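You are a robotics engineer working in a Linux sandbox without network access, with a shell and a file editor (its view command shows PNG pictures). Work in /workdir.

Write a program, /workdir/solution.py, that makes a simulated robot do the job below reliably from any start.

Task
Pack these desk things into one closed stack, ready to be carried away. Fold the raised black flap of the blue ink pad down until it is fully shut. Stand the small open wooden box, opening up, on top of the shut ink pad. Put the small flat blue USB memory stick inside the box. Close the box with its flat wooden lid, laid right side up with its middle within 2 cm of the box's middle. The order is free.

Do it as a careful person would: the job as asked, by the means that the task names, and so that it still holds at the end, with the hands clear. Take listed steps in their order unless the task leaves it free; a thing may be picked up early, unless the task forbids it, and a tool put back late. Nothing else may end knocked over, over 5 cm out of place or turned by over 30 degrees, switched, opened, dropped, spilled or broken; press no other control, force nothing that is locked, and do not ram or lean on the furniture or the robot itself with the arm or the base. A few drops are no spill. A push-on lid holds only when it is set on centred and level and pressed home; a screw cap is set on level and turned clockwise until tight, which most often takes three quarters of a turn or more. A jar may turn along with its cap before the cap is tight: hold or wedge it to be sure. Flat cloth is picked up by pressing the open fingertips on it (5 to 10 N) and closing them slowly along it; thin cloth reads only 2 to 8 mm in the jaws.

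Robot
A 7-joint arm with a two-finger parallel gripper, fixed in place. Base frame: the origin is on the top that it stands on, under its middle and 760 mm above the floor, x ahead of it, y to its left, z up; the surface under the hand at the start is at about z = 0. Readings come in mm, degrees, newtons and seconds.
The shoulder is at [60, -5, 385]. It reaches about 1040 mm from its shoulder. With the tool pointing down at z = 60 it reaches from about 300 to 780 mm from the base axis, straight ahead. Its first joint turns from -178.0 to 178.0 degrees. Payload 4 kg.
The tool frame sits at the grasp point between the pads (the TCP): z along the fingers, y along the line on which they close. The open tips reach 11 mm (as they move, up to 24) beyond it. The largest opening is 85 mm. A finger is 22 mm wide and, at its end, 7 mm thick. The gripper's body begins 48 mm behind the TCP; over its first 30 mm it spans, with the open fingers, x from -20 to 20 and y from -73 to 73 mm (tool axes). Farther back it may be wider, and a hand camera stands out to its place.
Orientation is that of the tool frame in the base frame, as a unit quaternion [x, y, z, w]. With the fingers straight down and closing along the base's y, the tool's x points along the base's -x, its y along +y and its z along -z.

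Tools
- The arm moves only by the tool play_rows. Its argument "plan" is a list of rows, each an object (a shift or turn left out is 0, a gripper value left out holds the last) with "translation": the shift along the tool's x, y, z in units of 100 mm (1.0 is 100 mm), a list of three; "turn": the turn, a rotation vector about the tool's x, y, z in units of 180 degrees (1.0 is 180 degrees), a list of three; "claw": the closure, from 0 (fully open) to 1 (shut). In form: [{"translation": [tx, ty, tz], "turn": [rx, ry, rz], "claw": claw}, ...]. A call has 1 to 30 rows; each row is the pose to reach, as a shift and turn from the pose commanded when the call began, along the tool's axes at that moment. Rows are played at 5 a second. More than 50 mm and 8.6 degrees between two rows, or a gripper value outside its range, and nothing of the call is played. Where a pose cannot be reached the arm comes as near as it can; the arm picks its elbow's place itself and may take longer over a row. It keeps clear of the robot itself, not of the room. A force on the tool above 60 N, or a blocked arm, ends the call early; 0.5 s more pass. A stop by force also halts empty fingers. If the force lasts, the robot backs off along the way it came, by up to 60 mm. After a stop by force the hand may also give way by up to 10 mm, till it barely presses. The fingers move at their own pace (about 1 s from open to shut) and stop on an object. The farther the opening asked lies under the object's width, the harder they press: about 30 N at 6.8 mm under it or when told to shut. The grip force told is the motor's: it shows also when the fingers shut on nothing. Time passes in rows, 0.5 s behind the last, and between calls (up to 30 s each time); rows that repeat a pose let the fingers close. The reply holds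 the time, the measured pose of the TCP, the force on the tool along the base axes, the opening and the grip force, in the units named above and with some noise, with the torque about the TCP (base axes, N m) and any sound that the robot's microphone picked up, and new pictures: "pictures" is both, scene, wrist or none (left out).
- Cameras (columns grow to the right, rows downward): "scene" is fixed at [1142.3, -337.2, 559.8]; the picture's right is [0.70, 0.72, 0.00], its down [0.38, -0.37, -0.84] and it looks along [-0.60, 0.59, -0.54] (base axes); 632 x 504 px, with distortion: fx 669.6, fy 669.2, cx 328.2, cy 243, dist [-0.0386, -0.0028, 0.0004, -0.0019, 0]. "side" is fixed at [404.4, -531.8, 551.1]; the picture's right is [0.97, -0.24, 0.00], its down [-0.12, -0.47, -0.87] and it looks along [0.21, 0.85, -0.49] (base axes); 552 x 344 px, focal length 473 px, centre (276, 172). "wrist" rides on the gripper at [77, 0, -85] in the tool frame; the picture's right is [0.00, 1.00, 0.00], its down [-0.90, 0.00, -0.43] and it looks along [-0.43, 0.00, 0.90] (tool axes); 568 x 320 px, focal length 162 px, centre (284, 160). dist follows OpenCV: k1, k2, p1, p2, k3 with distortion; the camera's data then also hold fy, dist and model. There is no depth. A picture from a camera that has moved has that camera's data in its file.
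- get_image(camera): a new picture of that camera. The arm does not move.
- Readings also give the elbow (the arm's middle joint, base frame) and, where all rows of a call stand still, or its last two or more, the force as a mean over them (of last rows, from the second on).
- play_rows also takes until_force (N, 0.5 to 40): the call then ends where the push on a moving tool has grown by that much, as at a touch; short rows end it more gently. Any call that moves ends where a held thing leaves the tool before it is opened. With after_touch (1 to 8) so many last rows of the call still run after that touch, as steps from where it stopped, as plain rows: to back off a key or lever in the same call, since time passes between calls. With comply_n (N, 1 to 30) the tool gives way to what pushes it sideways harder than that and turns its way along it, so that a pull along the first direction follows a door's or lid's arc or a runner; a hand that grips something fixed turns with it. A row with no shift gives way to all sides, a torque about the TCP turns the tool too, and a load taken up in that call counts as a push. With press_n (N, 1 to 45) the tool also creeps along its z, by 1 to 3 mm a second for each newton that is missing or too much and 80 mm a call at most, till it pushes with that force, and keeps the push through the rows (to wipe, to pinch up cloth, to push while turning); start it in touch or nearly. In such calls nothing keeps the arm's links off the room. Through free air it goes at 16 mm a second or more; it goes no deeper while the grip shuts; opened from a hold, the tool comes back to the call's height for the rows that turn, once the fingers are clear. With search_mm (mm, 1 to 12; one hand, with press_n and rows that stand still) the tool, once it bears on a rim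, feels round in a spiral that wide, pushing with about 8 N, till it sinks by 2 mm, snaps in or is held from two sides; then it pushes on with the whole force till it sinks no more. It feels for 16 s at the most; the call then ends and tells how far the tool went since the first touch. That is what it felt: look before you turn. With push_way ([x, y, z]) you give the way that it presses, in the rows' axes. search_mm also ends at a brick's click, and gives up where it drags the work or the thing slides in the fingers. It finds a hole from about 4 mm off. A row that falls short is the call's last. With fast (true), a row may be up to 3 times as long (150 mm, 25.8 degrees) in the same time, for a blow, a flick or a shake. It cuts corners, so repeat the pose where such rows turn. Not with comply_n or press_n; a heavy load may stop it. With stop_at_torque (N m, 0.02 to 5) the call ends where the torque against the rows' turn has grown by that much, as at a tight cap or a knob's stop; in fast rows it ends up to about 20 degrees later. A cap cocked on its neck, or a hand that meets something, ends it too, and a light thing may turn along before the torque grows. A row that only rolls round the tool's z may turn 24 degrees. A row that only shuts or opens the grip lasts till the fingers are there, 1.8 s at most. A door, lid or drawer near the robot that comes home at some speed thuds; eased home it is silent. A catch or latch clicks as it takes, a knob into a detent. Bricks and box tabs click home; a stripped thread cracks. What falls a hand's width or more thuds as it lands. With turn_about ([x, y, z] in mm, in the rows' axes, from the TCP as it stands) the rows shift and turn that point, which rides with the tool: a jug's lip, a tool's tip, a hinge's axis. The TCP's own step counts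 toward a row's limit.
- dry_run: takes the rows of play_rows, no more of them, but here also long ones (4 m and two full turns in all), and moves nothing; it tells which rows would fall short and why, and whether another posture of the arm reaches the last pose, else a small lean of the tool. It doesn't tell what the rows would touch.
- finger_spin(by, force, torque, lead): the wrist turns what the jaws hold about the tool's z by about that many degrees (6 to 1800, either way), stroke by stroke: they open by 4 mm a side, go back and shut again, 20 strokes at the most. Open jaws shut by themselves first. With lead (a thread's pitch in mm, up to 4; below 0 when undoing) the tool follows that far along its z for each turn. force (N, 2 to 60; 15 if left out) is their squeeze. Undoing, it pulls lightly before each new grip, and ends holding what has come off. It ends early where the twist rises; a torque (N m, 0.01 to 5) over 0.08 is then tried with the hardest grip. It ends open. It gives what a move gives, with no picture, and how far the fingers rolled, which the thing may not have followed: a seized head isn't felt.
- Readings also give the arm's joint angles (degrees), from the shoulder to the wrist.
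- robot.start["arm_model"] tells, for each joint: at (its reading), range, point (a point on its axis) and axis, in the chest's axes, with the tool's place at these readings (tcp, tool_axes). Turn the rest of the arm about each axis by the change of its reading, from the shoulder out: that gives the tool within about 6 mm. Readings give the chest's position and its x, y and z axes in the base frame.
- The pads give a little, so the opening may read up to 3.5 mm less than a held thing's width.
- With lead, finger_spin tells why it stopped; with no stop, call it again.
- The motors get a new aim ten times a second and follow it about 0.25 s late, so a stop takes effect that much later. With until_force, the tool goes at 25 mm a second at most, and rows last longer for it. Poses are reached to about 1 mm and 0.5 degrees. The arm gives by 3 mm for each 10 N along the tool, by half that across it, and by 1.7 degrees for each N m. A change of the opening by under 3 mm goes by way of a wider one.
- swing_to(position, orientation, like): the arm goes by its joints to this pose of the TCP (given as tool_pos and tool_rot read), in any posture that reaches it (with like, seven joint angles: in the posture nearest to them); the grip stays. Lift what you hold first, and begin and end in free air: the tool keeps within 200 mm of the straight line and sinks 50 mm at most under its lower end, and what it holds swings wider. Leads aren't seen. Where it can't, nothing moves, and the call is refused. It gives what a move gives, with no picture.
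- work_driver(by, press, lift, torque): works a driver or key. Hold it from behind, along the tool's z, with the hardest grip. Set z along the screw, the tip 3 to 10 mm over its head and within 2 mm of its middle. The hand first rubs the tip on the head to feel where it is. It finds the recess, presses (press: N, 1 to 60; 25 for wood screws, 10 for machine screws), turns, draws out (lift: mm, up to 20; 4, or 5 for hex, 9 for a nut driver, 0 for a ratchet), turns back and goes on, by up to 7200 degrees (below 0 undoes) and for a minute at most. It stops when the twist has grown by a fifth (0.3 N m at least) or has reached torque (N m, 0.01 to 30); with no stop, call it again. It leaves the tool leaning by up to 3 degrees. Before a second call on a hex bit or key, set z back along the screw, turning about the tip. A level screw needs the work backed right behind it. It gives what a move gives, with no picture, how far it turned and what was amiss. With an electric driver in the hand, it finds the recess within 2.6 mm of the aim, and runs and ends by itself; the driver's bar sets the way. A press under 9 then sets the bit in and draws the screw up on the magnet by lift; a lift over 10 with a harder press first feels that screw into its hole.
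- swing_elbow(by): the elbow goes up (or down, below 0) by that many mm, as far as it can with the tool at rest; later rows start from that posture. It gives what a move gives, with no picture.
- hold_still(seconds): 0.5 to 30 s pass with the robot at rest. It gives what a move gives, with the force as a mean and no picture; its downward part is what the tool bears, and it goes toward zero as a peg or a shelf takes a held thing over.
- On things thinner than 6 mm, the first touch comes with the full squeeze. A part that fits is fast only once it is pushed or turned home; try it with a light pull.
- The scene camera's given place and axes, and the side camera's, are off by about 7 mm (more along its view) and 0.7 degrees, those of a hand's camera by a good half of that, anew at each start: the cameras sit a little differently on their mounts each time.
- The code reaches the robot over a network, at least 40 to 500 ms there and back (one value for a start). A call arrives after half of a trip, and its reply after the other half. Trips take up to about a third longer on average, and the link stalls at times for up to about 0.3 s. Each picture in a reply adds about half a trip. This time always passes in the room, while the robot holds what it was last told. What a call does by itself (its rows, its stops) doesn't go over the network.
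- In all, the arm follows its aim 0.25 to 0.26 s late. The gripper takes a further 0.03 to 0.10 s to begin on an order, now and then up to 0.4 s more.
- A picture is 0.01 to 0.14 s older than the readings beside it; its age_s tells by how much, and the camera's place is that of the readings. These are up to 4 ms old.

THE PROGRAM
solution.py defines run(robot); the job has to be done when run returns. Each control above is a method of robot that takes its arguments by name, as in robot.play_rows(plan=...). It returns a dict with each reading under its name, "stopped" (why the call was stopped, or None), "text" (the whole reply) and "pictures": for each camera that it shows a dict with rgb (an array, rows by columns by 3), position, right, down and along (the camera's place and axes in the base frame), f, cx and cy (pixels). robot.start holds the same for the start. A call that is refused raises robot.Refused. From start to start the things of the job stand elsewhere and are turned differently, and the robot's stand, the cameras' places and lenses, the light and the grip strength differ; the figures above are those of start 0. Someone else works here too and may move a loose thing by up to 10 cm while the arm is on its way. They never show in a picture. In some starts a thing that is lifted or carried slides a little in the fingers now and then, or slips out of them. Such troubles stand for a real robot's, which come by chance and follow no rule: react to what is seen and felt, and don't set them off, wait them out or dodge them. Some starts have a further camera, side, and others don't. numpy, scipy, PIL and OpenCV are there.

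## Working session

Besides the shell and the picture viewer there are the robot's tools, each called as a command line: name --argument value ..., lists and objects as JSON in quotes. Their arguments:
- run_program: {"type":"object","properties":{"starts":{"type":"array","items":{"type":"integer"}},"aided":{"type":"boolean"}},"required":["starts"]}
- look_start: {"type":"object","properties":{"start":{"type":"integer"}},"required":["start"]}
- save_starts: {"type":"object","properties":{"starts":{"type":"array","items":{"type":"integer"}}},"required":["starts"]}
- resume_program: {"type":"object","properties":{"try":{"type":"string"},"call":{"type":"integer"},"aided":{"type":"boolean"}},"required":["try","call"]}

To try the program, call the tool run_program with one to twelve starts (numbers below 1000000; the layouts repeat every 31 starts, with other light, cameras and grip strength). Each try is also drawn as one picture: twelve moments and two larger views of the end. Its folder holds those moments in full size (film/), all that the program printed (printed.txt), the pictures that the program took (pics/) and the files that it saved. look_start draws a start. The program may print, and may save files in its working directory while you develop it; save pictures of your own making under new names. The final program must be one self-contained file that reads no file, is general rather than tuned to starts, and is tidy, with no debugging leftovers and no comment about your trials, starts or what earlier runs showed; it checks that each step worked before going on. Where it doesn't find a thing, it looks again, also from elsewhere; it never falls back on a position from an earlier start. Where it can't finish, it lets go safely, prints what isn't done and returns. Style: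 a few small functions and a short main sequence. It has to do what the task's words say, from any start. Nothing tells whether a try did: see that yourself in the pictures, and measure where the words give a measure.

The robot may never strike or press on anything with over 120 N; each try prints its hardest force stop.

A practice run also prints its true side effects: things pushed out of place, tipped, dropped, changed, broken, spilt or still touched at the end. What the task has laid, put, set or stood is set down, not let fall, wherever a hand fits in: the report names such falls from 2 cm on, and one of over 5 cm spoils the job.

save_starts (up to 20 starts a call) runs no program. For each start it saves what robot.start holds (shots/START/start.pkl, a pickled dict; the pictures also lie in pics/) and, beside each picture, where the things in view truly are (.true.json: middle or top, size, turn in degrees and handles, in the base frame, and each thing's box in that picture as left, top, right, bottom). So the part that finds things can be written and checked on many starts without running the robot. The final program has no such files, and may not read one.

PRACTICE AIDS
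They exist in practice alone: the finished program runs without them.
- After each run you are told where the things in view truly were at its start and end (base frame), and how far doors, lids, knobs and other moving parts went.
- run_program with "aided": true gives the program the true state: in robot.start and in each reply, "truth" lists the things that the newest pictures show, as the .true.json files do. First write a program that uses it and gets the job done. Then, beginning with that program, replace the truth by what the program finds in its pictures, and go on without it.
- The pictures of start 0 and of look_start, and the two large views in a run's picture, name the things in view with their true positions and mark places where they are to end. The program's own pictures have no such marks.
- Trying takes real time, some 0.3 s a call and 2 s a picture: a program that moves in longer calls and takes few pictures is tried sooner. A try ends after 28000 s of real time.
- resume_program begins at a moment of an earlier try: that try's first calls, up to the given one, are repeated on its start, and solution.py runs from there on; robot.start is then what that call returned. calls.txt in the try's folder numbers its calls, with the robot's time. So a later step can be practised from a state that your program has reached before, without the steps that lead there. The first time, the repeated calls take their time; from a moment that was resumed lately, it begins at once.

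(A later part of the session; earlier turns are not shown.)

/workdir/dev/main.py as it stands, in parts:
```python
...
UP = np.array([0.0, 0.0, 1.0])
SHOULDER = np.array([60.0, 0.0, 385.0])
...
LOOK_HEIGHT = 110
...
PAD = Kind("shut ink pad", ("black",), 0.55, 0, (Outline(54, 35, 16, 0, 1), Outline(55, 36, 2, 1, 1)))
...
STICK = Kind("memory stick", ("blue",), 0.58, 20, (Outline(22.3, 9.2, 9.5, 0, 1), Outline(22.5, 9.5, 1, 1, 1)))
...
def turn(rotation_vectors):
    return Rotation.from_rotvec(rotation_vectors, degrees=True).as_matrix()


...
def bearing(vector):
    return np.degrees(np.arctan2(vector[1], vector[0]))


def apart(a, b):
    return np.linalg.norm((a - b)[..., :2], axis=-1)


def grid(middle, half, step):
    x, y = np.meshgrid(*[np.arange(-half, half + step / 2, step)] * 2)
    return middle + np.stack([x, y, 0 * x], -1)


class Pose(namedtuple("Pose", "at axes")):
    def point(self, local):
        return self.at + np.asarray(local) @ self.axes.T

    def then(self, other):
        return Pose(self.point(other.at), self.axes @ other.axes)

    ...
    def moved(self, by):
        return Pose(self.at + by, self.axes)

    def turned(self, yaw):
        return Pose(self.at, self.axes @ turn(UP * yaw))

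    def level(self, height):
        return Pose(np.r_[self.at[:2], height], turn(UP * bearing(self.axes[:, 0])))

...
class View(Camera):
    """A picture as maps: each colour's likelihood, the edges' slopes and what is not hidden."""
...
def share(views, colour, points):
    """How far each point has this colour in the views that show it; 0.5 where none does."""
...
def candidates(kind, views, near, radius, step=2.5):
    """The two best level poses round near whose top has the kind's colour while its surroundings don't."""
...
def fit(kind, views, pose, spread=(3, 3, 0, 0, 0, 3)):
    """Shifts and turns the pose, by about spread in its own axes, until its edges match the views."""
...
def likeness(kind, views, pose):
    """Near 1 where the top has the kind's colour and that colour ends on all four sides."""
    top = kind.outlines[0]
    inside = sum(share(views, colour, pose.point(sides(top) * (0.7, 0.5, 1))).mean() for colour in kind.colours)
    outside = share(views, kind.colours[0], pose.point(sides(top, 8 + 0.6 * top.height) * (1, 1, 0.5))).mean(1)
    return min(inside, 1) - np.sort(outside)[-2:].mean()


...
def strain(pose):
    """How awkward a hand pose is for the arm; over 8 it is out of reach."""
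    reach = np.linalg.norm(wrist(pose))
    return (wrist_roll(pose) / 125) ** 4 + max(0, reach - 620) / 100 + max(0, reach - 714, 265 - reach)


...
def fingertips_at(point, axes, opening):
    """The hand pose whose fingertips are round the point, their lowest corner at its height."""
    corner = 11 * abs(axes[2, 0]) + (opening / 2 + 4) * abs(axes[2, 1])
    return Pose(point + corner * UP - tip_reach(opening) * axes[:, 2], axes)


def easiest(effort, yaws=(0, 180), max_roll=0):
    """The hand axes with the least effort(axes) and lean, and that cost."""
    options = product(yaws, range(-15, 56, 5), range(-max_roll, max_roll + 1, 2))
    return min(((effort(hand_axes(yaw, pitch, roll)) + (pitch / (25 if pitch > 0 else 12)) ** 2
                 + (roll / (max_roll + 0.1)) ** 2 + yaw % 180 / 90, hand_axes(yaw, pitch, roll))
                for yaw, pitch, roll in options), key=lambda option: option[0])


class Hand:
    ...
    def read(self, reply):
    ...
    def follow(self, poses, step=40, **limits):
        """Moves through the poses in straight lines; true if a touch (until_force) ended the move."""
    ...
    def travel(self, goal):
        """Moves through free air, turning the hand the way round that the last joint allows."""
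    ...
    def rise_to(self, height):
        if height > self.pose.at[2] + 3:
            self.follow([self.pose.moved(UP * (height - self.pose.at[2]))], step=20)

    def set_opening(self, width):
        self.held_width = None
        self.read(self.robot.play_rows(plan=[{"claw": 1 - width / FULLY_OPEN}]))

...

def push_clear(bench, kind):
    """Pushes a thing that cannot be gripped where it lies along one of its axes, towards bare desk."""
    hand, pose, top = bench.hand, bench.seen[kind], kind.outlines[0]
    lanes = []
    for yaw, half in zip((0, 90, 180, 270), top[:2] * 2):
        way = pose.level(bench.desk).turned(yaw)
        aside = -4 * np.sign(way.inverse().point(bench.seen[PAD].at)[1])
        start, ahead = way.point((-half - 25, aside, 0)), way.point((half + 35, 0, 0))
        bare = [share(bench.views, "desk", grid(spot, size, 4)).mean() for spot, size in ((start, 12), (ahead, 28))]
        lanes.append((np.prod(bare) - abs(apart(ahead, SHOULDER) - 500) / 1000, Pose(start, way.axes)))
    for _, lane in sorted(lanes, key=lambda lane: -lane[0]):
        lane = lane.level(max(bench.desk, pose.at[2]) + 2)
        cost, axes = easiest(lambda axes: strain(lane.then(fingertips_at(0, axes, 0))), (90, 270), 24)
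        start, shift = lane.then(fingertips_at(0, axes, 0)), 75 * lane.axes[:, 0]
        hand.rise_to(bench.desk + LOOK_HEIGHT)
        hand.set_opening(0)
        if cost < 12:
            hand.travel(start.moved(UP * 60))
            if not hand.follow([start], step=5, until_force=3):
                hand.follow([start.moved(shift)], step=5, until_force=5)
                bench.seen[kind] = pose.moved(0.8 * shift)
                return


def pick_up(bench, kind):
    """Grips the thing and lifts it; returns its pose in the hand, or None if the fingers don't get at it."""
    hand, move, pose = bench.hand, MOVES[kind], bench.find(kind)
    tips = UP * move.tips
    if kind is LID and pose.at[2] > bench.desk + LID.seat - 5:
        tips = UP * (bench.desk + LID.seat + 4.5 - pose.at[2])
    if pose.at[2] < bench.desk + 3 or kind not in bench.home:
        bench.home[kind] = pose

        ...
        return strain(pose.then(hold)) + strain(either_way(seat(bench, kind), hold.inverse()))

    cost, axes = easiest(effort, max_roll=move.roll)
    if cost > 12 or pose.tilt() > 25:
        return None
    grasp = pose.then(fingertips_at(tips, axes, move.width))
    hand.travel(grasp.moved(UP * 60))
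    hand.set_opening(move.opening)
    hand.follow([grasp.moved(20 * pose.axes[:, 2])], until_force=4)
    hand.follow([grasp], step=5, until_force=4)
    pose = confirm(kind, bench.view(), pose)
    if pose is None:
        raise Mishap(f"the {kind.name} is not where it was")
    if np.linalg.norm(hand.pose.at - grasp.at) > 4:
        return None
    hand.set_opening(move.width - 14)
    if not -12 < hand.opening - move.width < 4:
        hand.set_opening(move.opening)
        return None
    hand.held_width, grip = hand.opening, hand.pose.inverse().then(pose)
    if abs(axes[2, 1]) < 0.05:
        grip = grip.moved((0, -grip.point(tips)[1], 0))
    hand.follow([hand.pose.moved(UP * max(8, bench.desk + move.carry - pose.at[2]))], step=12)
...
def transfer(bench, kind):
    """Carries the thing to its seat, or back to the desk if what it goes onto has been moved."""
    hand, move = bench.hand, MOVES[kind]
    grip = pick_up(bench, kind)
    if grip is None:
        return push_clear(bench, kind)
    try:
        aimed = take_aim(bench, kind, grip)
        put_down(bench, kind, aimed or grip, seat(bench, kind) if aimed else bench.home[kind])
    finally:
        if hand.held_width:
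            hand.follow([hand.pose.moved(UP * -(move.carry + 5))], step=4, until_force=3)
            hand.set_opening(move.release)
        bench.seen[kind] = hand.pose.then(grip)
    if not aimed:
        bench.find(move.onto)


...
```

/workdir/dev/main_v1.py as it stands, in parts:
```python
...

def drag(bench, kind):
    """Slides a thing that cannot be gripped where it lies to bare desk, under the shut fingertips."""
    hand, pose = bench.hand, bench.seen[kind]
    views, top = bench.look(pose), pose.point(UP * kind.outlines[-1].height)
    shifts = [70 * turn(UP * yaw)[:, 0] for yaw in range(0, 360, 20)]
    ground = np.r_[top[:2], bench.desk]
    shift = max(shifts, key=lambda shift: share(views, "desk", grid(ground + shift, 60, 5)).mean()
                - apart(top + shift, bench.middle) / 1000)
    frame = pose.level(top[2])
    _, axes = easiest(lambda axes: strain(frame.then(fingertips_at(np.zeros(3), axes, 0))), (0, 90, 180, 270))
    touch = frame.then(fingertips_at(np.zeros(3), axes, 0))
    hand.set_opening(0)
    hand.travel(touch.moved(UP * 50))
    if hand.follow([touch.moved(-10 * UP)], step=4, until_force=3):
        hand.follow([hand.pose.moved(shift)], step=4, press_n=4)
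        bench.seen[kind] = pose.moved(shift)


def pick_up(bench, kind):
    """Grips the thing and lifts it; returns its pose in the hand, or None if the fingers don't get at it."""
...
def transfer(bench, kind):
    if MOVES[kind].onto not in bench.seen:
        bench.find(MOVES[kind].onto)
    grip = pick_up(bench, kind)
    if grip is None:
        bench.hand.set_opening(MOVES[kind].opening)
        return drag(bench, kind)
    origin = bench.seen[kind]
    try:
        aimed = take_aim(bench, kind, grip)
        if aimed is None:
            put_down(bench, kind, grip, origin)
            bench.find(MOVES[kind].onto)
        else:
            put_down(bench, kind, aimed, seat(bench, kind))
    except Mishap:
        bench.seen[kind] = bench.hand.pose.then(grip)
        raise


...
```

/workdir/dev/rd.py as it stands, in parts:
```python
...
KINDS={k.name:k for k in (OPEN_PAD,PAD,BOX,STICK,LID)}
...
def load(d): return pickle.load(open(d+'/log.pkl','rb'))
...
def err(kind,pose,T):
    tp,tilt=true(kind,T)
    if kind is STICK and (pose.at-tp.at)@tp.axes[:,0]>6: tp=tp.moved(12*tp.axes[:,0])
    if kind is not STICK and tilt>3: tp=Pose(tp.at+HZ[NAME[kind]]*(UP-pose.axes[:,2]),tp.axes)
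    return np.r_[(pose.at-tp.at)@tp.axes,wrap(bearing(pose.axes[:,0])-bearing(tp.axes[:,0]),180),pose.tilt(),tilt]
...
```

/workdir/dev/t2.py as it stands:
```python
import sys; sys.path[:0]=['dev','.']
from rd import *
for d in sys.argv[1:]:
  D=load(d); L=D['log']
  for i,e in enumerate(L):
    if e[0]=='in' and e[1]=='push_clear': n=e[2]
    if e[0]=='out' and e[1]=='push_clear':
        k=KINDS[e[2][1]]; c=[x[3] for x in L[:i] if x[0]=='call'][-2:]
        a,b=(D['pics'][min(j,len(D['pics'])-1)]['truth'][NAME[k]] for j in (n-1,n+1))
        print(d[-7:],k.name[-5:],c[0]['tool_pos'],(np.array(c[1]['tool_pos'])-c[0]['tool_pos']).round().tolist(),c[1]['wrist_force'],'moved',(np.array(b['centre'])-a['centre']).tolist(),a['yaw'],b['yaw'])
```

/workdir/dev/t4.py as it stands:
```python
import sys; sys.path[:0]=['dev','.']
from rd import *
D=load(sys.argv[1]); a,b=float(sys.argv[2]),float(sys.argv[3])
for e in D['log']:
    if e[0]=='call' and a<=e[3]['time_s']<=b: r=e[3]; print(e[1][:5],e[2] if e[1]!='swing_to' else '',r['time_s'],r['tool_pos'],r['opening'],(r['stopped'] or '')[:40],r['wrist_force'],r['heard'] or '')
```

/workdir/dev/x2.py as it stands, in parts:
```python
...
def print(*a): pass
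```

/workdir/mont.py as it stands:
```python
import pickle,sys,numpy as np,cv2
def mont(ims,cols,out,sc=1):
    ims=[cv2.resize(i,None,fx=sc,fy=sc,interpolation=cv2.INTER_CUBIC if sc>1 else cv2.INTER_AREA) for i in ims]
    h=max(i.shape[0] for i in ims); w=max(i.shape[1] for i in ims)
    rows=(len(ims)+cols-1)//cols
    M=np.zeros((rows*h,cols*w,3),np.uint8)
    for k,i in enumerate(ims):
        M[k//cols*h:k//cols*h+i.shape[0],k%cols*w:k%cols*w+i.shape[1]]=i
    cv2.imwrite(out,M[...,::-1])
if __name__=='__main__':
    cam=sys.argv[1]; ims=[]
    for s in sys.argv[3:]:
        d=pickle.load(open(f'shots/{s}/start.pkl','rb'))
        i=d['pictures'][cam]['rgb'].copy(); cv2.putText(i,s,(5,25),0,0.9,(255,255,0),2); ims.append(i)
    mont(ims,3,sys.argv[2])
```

run_program --starts '[12,3,9]' --aided true

```text
start 12: the program ran to its end; ended at 836 s after 696 calls; force stops 1, the hardest at 60 N; side effects: none; picture: runs/016_start12/film.png
truly, at the start (base frame, mm): ink pad lid middle [624.0, 189.0, 1.0], turned to 110.1 degrees (shut 0.0, open 180.0); wooden card box middle [533.0, 133.0, -28.0], turned 89.0 degrees; ink pad middle [668.0, 157.0, -33.0], turned 54.0 degrees; blue memory stick middle [480.0, 308.0, -35.0], turned 180.0 degrees; wooden lid middle [600.0, 385.0, -36.0], turned 180.0 degrees; desk mains plug middle [520.0, -288.0, 130.0], turned 180.0 degrees; lid middle [630.0, -180.0, 170.0], turned 180.0 degrees; water bottle middle [630.0, -180.0, 67.0], turned 180.0 degrees; spray bottle trigger middle [695.0, -137.0, 140.0], turned to -0.0 degrees (shut 0.0, open 20.0); desk mains cord middle [483.0, -237.0, -27.0]; cordless desk lamp middle [310.0, -101.0, 188.0], turned 180.0 degrees; microfibre cloth middle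 [523.0, -69.0, -37.0]; spray bottle middle [725.0, -145.0, 72.0], turned -15.0 degrees; desk lamp switch middle [263.0, -173.0, -18.0], slid to -0.0 (shut 0.0, open 2.0); battery pack middle [800.0, -70.0, -12.0], turned -170.0 degrees; battery pack middle [790.0, 0.0, -12.0], turned 180.0 degrees
truly, at the end (base frame, mm): ink pad lid middle [669.0, 157.0, -26.0], turned to -0.0 degrees (shut 0.0, open 180.0); wooden card box middle [671.0, 155.0, -12.0], turned 55.0 degrees; ink pad middle [669.0, 157.0, -33.0], turned 54.0 degrees; blue memory stick middle [661.0, 171.0, -15.0], turned 145.0 degrees; wooden lid middle [669.0, 155.0, 1.0], turned -125.0 degrees; battery pack middle [790.0, 0.0, -12.0], turned 180.0 degrees; battery pack middle [800.0, -70.0, -12.0], turned -170.0 degrees; microfibre cloth middle [523.0, -69.0, -37.0]; spray bottle trigger middle [695.0, -137.0, 140.0], turned to -0.0 degrees (shut 0.0, open 20.0); spray bottle middle [725.0, -145.0, 72.0], turned -15.0 degrees; battery charger middle [880.0, -50.0, -23.0], turned 180.0 degrees; water bottle middle [630.0, -180.0, 67.0], turned 180.0 degrees; keyboard middle [970.0, 165.0, -27.0], turned -179.0 degrees; lid middle [630.0, -180.0, 170.0], turned 180.0 degrees; desk mains cord middle [483.0, -237.0, -27.0]; sponge middle [240.0, 175.0, -24.0]
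truly, parts that move: ink pad lid turns from 0 (shut) to 180 (open) degrees: 110.1 at the start, -0 to 110.1 on the way, -0 at the end; spray bottle trigger turns from 0 (shut) to 20 (open) degrees: -0 at the start, -0 to -0 on the way, -0 at the end; desk lamp switch slides from 0 (shut) to 2 (open) mm: -0 at the start, -0 to -0 on the way, -0 at the end

start 3: the program ran to its end; ended at 1618 s after 931 calls; force stops 0; side effects: ink pad was pushed out of place; picture: runs/016_start3/film.png
truly, at the start (base frame, mm): ink pad lid middle [552.0, 136.0, 41.0], turned to 110.1 degrees (shut 0.0, open 180.0); wooden card box middle [662.0, 195.0, 12.0], turned 142.0 degrees; ink pad middle [499.0, 149.0, 7.0], turned -104.0 degrees; blue memory stick middle [620.0, 92.0, 5.0], turned 0.0 degrees; wooden lid middle [537.0, 36.0, 4.0], turned 0.0 degrees; spray bottle trigger middle [405.0, 537.0, 180.0], turned to -0.0 degrees (shut 0.0, open 20.0); lid middle [470.0, 580.0, 210.0], turned 0.0 degrees; spray bottle middle [375.0, 545.0, 112.0], turned 165.0 degrees; battery pack middle [310.0, 400.0, 28.0], turned 0.0 degrees; battery pack middle [300.0, 470.0, 28.0], turned 10.0 degrees; water bottle middle [470.0, 580.0, 107.0], turned 0.0 degrees; battery charger middle [220.0, 450.0, 17.0], turned 0.0 degrees; microfibre cloth middle [577.0, 469.0, 3.0]; desk mains plug middle [580.0, 688.0, 170.0], turned 0.0 degrees; orange memory stick middle [120.0, 358.0, 5.0], turned 20.0 degrees; keyboard middle [130.0, 235.0, 13.0], turned 1.0 degrees
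truly, at the end (base frame, mm): ink pad lid middle [483.0, 82.0, 14.0], turned to -0.0 degrees (shut 0.0, open 180.0); wooden card box middle [496.0, 153.0, 24.0], turned -101.0 degrees; ink pad middle [483.0, 82.0, 7.0], turned -100.0 degrees; blue memory stick middle [499.0, 168.0, 17.0], turned 168.0 degrees; wooden lid middle [568.0, 166.0, 4.0], turned 78.0 degrees; sponge middle [860.0, 225.0, 16.0]; microfibre cloth middle [577.0, 469.0, 3.0]; battery pack middle [310.0, 400.0, 28.0], turned 0.0 degrees
truly, parts that move: ink pad lid turns from 0 (shut) to 180 (open) degrees: 110.1 at the start, -0 to 110.1 on the way, -0 at the end; spray bottle trigger turns from 0 (shut) to 20 (open) degrees: -0 at the start, -0 to -0 on the way, -0 at the end; desk lamp switch slides from 0 (shut) to 2 (open) mm: -0 at the start, -0 to -0 on the way, -0 at the end

start 9: the program ran to its end; ended at 570 s after 464 calls; force stops 0; side effects: none; picture: runs/016_start9/film.png
truly, at the start (base frame, mm): ink pad lid middle [667.0, 196.0, 41.0], turned to 110.1 degrees (shut 0.0, open 180.0); wooden card box middle [830.0, 217.0, 12.0], turned 173.0 degrees; ink pad middle [645.0, 246.0, 7.0], turned -157.0 degrees; blue memory stick middle [820.0, 92.0, 5.0], turned 0.0 degrees; wooden lid middle [784.0, 10.0, 4.0], turned 0.0 degrees; keyboard middle [330.0, 235.0, 13.0], turned 1.0 degrees; orange memory stick middle [320.0, 358.0, 5.0], turned 20.0 degrees; backup key middle [226.0, 418.0, 30.0], slid to -0.0 (shut 0.0, open 2.0); battery charger middle [420.0, 450.0, 17.0], turned 0.0 degrees; backup hub middle [200.0, 410.0, 14.0], turned 0.0 degrees; battery pack middle [510.0, 400.0, 28.0], turned 0.0 degrees; battery pack middle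 [500.0, 470.0, 28.0], turned 10.0 degrees; spray bottle trigger middle [605.0, 537.0, 180.0], turned to -0.0 degrees (shut 0.0, open 20.0); pen middle [315.0, 535.0, 5.0], turned 17.0 degrees; spray bottle middle [575.0, 545.0, 112.0], turned 165.0 degrees; spare valve middle [130.0, 560.0, 57.0], turned 0.0 degrees
truly, at the end (base frame, mm): ink pad lid middle [645.0, 247.0, 14.0], turned to -0.0 degrees (shut 0.0, open 180.0); wooden card box middle [646.0, 247.0, 28.0], turned -156.0 degrees; ink pad middle [645.0, 247.0, 7.0], turned -157.0 degrees; blue memory stick middle [683.0, 162.0, 10.0], turned 84.0 degrees; wooden lid middle [784.0, 10.0, 4.0], turned 0.0 degrees; battery pack middle [510.0, 400.0, 28.0], turned 0.0 degrees; keyboard middle [330.0, 235.0, 13.0], turned 1.0 degrees; battery pack middle [500.0, 470.0, 28.0], turned 10.0 degrees; microfibre cloth middle [777.0, 469.0, 3.0]; spray bottle trigger middle [605.0, 537.0, 180.0], turned to -0.0 degrees (shut 0.0, open 20.0); battery charger middle [420.0, 450.0, 17.0], turned 0.0 degrees; orange memory stick middle [320.0, 358.0, 5.0], turned 20.0 degrees
truly, parts that move: ink pad lid turns from 0 (shut) to 180 (open) degrees: 110.1 at the start, -0 to 110.1 on the way, -0 at the end; backup key slides from 0 (shut) to 2 (open) mm: -0 at the start, -0 to -0 on the way, -0 at the end; spray bottle trigger turns from 0 (shut) to 20 (open) degrees: -0 at the start, -0 to -0 on the way, -0 at the end
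```

```bash
cd /workdir && python dev/rd.py runs/016_start12 | tail -n 7 | cut -c1-260;  python dev/rd.py runs/016_start3 | tail -n +6 | cut -c1-260 | head -14; python dev/rd.py runs/016_start9 | tail -n +5 | cut -c1-260 | head; python dev/t2.py runs/016_start*
```

```text
  572 PICK lid#92[-0.5 -0.4 0.0] c:lid#93[-0.2 -0.4 -0.0] NONE PUSH lid#95[-0.2 -0.9 0.2] box#95[0.6 0.9 -0.1] stick#95[-0.9 -1.1 -0.8] => lid 
  620 PICK lid#97[-0.3 -0.6 -0.0] c:lid#98[0.1 -0.6 -0.1] TAKE c:box#99[0.0 0.5 -0.0] DROP n lid [-6.0 15.0 44.0] tilt 0 #100 lid#102[-1 0 0 0 1 0] => lid 
  654 PICK lid#104[-1 0 -1 0 2 0] c:lid#105[-1.0 0.3 0.2] TAKE c:box#106[-0.1 1.0 -0.1] DROP n lid [-10.0 21.0 44.0] tilt 0 #107 lid#109[0 0 -3 -1 0 0] => lid 
  687 PICK lid#111[0 1 -3 -1 0 0] c:lid#112[-0.0 0.5 -0.8] TAKE c:box#113[0.0 0.5 0.0] DROP n lid [-37.0 62.0 12.0] tilt 20 #114 lid#116[0 0 0 0 20 20] => lid 
  717 PICK lid#118[-1 0 1 0 19 20] c:lid#119[-0.8 -0.7 -0.1] STOP(stopped in row 1: the force on) NONE PUSH lid#121[-0.8 -1.1 -0.5] box#121[0.3 0.7 0.3] => box 
  763 PICK box#123[0.5 0.6 0.2] c:box#124[0.3 0.8 0.4] TAKE c:pad#125[-0.1 0.6 0.2] PUT_ lid#127[-0.8 -1.2 -0.1] box#127[1.6 0.5 -0.2] stick#127[-1.4 0.8 0.6] => lid 
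  799 PICK lid#129[-1.0 -0.6 -0.4] c:lid#130[-0.2 -0.8 -0.1] TAKE c:box#131[0.6 -0.1 0.1] PUT_ lid#133[-3.3 0.2 -0.2] => None
  298 PICK stick#35[0.3 0.7 -0.2] c:ick#36[1.4 0.8 -0.1] TAKE c:box#37[1.5 0.1 0.2] DROP stick [-17.0 -59.0 5.0] tilt 90 #38 box#40[1.1 -0.5 0.2] stick#40[-0.3 0.5 -0.9] => stick 
  346 PICK stick#42[0.4 -0.1 0.9] c:ick#43[0.8 0.0 0.2] NONE PUSH box#45[0.2 0.2 -0.4] stick#45[-6 -1 -4 3 20 80] => stick 
  420 PICK stick#47[-1 0 -3 3 0 80] c:ick#48[-2.7 0.5 -0.1] TAKE c:box#49[0.5 0.4 -0.2] DROP stick [2.0 -54.0 5.0] tilt 90 #50 box#52[0.2 0.1 0.4] stick#52[0.5 0.4 -0.6] => stick 
  470 PICK stick#54[0.0 0.5 0.3] c:ick#55[-0.6 0.4 0.7] NONE PUSH box#57[0.8 -0.1 -0.0] stick#57[0.0 0.6 -0.2] => stick 
  530 PICK stick#59[0.6 0.1 0.1] c:ick#60[1.4 0.4 0.7] NONE PUSH box#62[0.5 0.1 0.0] stick#62[-8 1 -4 -1 21 90] => stick 
  588 PICK stick#64[-0.4 0.6 -0.4] c:ick#65[0.9 0.6 0.4] TAKE c:box#66[0.7 0.3 -0.3] DROP stick [-22.0 -75.0 5.0] tilt 90 #67 box#69[0.5 -0.2 -0.2] stick#69[-0.1 -1.0 1.2] => stick 
  639 PICK stick#71[-0.9 -0.7 0.8] c:ick#72[-1.2 -0.6 -0.7] TAKE c:box#73[0.8 -0.1 -0.3] PUT_ box#75[0.7 -0.1 -0.1] stick#75[-0.4 -0.5 0.4] => lid 
  690 PICK lid#77[-1.4 -1.4 0.6] c:lid#78[-0.4 -1.0 0.6] TAKE c:box#79[1.0 0.1 -0.3] DROP n lid [-25.0 -50.0 24.0] tilt 49 #80 box#82[3 29 -14 1 54 0] => box 
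  748 PICK box#84[27 41 -16 1 0 0] c:box#85- RAISE ('the box is not where it was') box#87- => box 
  784 PICK box#89- box8 box#95- box8 box#101- box6 box#107- box59 box#113[28 47 -16 -1 0 0] c:box#114- RAISE ('the box is not where it was') lid#116[-1 1 -2 0 17 14] box#116[0.5 -0.2 0.6] stick#116[0.5 -0.1 0.6] => lid 
  1064 PICK lid#118[-1 1 -6 1 0 14] c:lid#119[-1.4 1.6 1.0] NONE PUSH lid#121[-0.7 0.3 0.1] box#121[1 -4 -16 0 0 0] => box 
  1124 PICK box#123[0.0 0.3 0.4] c:box#124[-0.1 -0.2 0.4] TAKE c:pad#125[0.3 -1.2 0.4] PUT_ lid#127[-0.7 0.7 -0.4] box#127[9 -4 -16 0 0 0] => box 
  1176 PICK box#129[0.2 -0.5 0.4] c:box#130[0.2 -1.1 0.3] TAKE c:pad#131[0.6 0.5 0.3] PUT_ lid#133[-0.6 1.5 -1.0] box#133[2 -4 -16 0 0 0] => box 
  1226 PICK box#135[2 -3 -16 0 0 0] c:box#136[6.9 -6.2 0.2] NONE PUSH lid#138[-0.5 0.2 0.2] box#138[0.5 -0.4 -0.2] => box 
  165 PICK box#29[0 1 0 -1 18 18] c:box#30[0.3 0.9 -0.8] TAKE c:pad#31[-0.0 2.3 0.5] PUT_ box#33[0.9 1.1 0.2] stick#33- => stick 
  201 PICK stick#35[-0.8 0.6 -0.7] c:ick#36[0.3 0.5 -0.5] TAKE c:box#37[1.5 0.7 0.2] DROP stick [19.0 -56.0 10.0] tilt 90 #38 box#40[1.1 1.2 0.2] stick#40- => stick 
  242 PICK stick#42- memo2 stick#48[0 -4 -5 -10 0 90] c:ick#49[3.3 -4.2 -9.9] NONE PUSH box#51[0.5 1.3 0.2] stick#51[-1 -1 -5 -35 0 90] => stick 
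  329 PICK stick#53[-2 -4 -5 -28 0 90] c:ick#54[-0.8 -6.0 -27.7] TAKE RAISE ('the thing slipped out of the fingers') STOP(stopped in row 1: the held thi) box#56[0.3 1.2 0.1] stick#56[1 3 -5 24 0 90] => stick 
  363 PICK stick#58- memo0 stick#64- memo0 stick#70- memo? memo11 stick#77- memo0 stick#83- memo0 RAISE Stuck('the stick is not to be found')
start12 stick [610.5, 195.3, -13.0] [-24.0, -73.0, -1.0] [1.2, 0.1, -0.1] moved [-17.0, -59.0, 0.0] -19.0 -17.0
start12 lid [644.2, 237.5, -7.9] [-42.0, -58.0, 2.0] [-0.4, -0.2, 0.9] moved [-17.0, -17.0, -6.0] -126.0 -127.0
start12 lid [628.6, 222.6, -13.5] [-46.0, -60.0, -0.0] [-0.1, -0.1, 0.2] moved [-33.0, -46.0, 0.0] -127.0 -127.0
start12 lid [643.6, 225.1, -4.6] [-44.0, -60.0, 2.0] [0.1, 0.0, 0.3] moved [-33.0, -30.0, -8.0] -125.0 -125.0
_start3 stick [569.4, 157.6, 24.4] [-22.0, -71.0, 4.0] [0.2, 0.7, 3.9] moved [-20.0, -61.0, 3.0] -17.0 -16.0
_start3 stick [562.9, 87.7, 25.7] [-11.0, 73.0, 2.0] [1.4, -0.6, 2.7] moved [1.0, 59.0, 0.0] 10.0 -12.0
_start3 stick [547.0, 145.1, 25.7] [12.0, 66.0, 2.0] [-0.3, 1.1, 0.4] moved [11.0, 52.0, 0.0] -12.0 -12.0
_start3 lid [542.2, 39.7, 25.6] [14.0, 72.0, 1.0] [-0.4, 0.8, -0.4] moved [14.0, 54.0, -6.0] 77.0 78.0
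_start3 box [503.9, 222.7, 25.9] [-14.0, -73.0, 0.0] [0.0, 1.3, -0.3] moved [-12.0, -68.0, 0.0] -102.0 -100.0
_start9 stick [634.2, 182.8, 25.1] [71.0, 21.0, -0.0] [-0.3, 0.1, 0.2] moved [58.0, 18.0, 0.0] 117.0 132.0
```

```bash
cd /workdir && python dev/t4.py runs/016_start12 728 740; cat > dev/t6.py <<'E'
import sys; sys.path[:0]=['dev','.']
from rd import *
D=load(sys.argv[1]); k=[x for x in KINDS.values() if sys.argv[2] in x.name][-1]; ims=[]
for e in D['log']:
    if e[0]=='out' and e[1]=='locate' and e[2][0]==k.name and str(e[2][1][-1][1]) in sys.argv[3:]:
        V=[View(D['pics'][v[1]]['pic'],v[2]) for v in e[2][1]]; i=e[2][1][-1][1]; T=D['pics'][i]['truth']
        g=sorted((g for a in e[2][2] for g in candidates(k,V,np.array(a[0]),a[1])),key=lambda g:-g[0]); print(i,[(np.array(a[0]).round().tolist(),a[1]) for a in e[2][2]])
        for n,(s,p) in enumerate(g[:4]):
            for sp in [(3,3,0,0,0,3)]+[(4,4,6,12*(k is not STICK),12,4)]*(n==0):
                f,q=fit(k,V,p,sp); print('  %.2f'%s,'%.2f'%f,err(k,q,T).round().tolist(),'%.2f'%likeness(k,V,q))
        ims+=[D['pics'][v[1]]['pic']['rgb'][:, 84:484] for v in e[2][1]]
mont(ims,4,'v/a.png',0.75)
E
python dev/t6.py runs/016_start3 box 82 121 127 135
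```

```text
play_ {} 728.4 [596.7, 167.4, 49.2] 85.2  [-0.6, -0.2, -0.7] 
play_ {} 729.4 [597.1, 167.5, 49.3] 77.5  [0.4, -0.8, 0.2] 
play_ {'until_force': 4} 731.6 [592.4, 170.2, 8.4] 77.5  [-1.1, 0.4, 0.3] 
play_ {'until_force': 4} 733.3 [597.8, 167.2, -7.8] 77.5 stopped in row 4: the force on the tool  [0.3, 0.8, 0.2] 
play_ {} 734.8 [596.6, 169.3, -2.7] 48.1 stopped in row 1: the force on the tool  [-0.7, 0.6, 2.9] 
play_ {} 736.0 [597.5, 169.3, -2.9] 77.8  [0.3, -0.6, 0.1] 
play_ {} 737.5 [597.6, 168.8, 70.1] 77.8  [0.4, 0.1, 0.2] 
play_ {} 739.3 [597.8, 169.1, 69.6] 0.1  [0.3, 0.2, 0.0] 
82 [([499.0, 149.0, 0.0], 90), ([499.0, 149.0, 16.0], 80)]
  0.44 1.95 [11.0, 36.0, -16.0, -3.0, 0.0, 0.0] 0.36
  0.44 3.21 [3.0, 29.0, -14.0, 1.0, 54.0, 0.0] 0.41
  0.42 2.22 [1.0, 32.0, 0.0, 0.0, 0.0, 0.0] 0.15
  0.39 4.82 [1.0, -0.0, 0.0, 1.0, 0.0, 0.0] 0.14
  0.39 2.15 [26.0, 37.0, -16.0, 1.0, 0.0, 0.0] 0.31
121 [([499.0, 149.0, 0.0], 90), ([499.0, 149.0, 16.0], 80)]
  0.49 5.22 [0.0, 0.0, 0.0, 1.0, 0.0, 0.0] 0.39
  0.49 5.37 [-0.0, 1.0, 0.0, 0.0, 2.0, 0.0] 0.40
  0.37 3.59 [1.0, -4.0, -16.0, 0.0, 0.0, 0.0] 0.63
  0.28 2.98 [-18.0, 18.0, 0.0, -89.0, 0.0, 0.0] 0.15
  0.27 2.63 [-17.0, 10.0, -16.0, -90.0, 0.0, 0.0] 0.25
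127 [([494.0, 151.0, 0.0], 90), ([494.0, 151.0, 16.0], 80)]
  0.47 5.15 [0.0, -0.0, 0.0, 0.0, 0.0, 0.0] 0.38
  0.47 5.32 [-0.0, -0.0, 1.0, 0.0, 2.0, 0.0] 0.38
  0.36 3.78 [9.0, -4.0, -16.0, 0.0, 0.0, 0.0] 0.43
  0.27 2.86 [-18.0, 18.0, 0.0, -89.0, 0.0, 0.0] 0.16
  0.27 2.50 [-18.0, 10.0, -16.0, -88.0, 0.0, 0.0] 0.23
135 [([493.0, 150.0, 0.0], 200), ([495.0, 150.0, 16.0], 80)]
  0.46 5.26 [1.0, -0.0, 0.0, -0.0, 0.0, 0.0] 0.40
  0.46 5.46 [0.0, 0.0, 1.0, -0.0, 2.0, 0.0] 0.39
  0.35 3.79 [2.0, -3.0, -16.0, 0.0, 0.0, 0.0] 0.57
  0.29 2.78 [-17.0, 18.0, 0.0, 90.0, 0.0, 0.0] 0.20
  0.28 2.04 [-34.0, 39.0, -16.0, -1.0, 0.0, 0.0] 0.16
```

View /workdir/v/a.png

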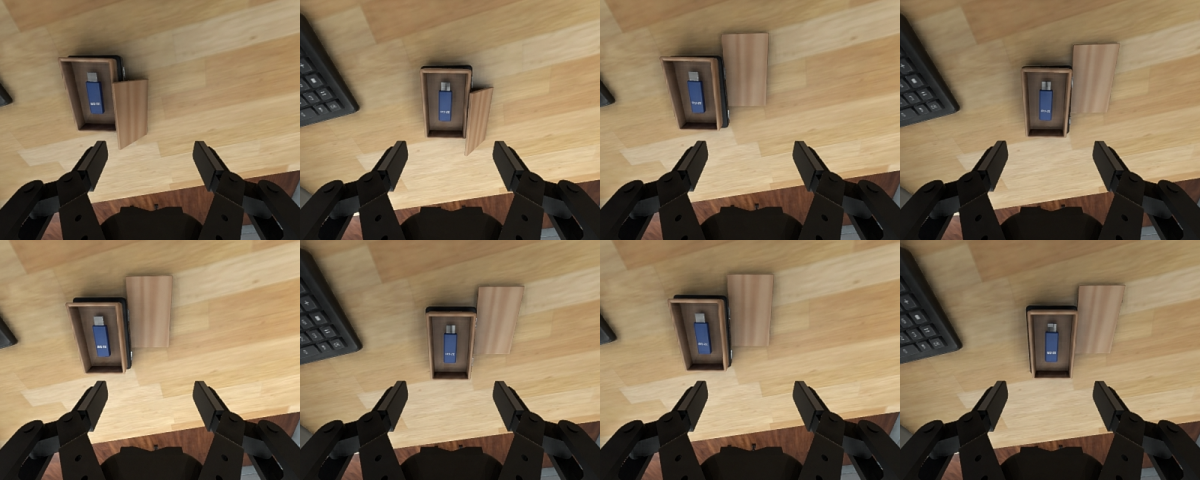

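```bash
cd /workdir && python - <<'E'
s=open('dev/main.py').read()
def rep(a,b):
    global s
    assert s.count(a)==1,(s.count(a),a)
    s=s.replace(a,b)
a=s.index('def push_clear(bench'); b=s.index('def pick_up')
s=s[:a]+'''def drag(bench, kind):
    """Slides a thing that cannot be gripped where it lies towards bare desk, under the shut fingertips."""
    hand, pose = bench.hand, bench.seen[kind]
    ground, top = pose.level(bench.desk), pose.point(4 * UP)
    ends = [ground.turned(yaw).point((55, 0, 0)) for yaw in range(0, 360, 30) if yaw % 180]
    shift = max(ends, key=lambda end: share(bench.views, "desk", grid(end, 50, 5)).mean()
                - abs(apart(end, SHOULDER) - 500) / 1000) - ground.at
    frame = Pose(top, turn(UP * bearing(top - bench.seen[PAD].at)))
    _, axes = easiest(lambda axes: strain(frame.then(fingertips_at(0, axes, 0))), max_roll=20)
    touch = frame.then(fingertips_at(0, axes, 0))
    hand.rise_to(bench.desk + LOOK_HEIGHT)
    hand.set_opening(0)
    hand.travel(touch.moved(UP * 55))
    if hand.follow([touch.moved(UP * -8)], step=4, until_force=3) and hand.pose.at[2] < touch.at[2] + 25:
        hand.follow([hand.pose] * 10 + [hand.pose.moved(shift)], step=4, press_n=4)
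        bench.seen[kind] = pose.moved(shift / 2)


'''+s[b:]
rep("return push_clear(bench, kind)","return drag(bench, kind)")
rep('''    hand.follow([grasp.moved(20 * pose.axes[:, 2])], until_force=4)
    hand.follow([grasp], step=5, until_force=4)
''','''    blocked = hand.follow([grasp.moved(20 * pose.axes[:, 2]), grasp], step=5, until_force=4)
''')
rep('''    if np.linalg.norm(hand.pose.at - grasp.at) > 4:
        return None''','''    if blocked:
        return None''')
open('dev/main.py','w').write(s)
for f in 'dev/hook.py','dev/rd.py','dev/t2.py':
    h=open(f).read().replace('push_clear','drag'); open(f,'w').write(h)
E
cat dev/main.py dev/hook.py > solution.py; python -c "import solution"
```

```text
(no output)
```

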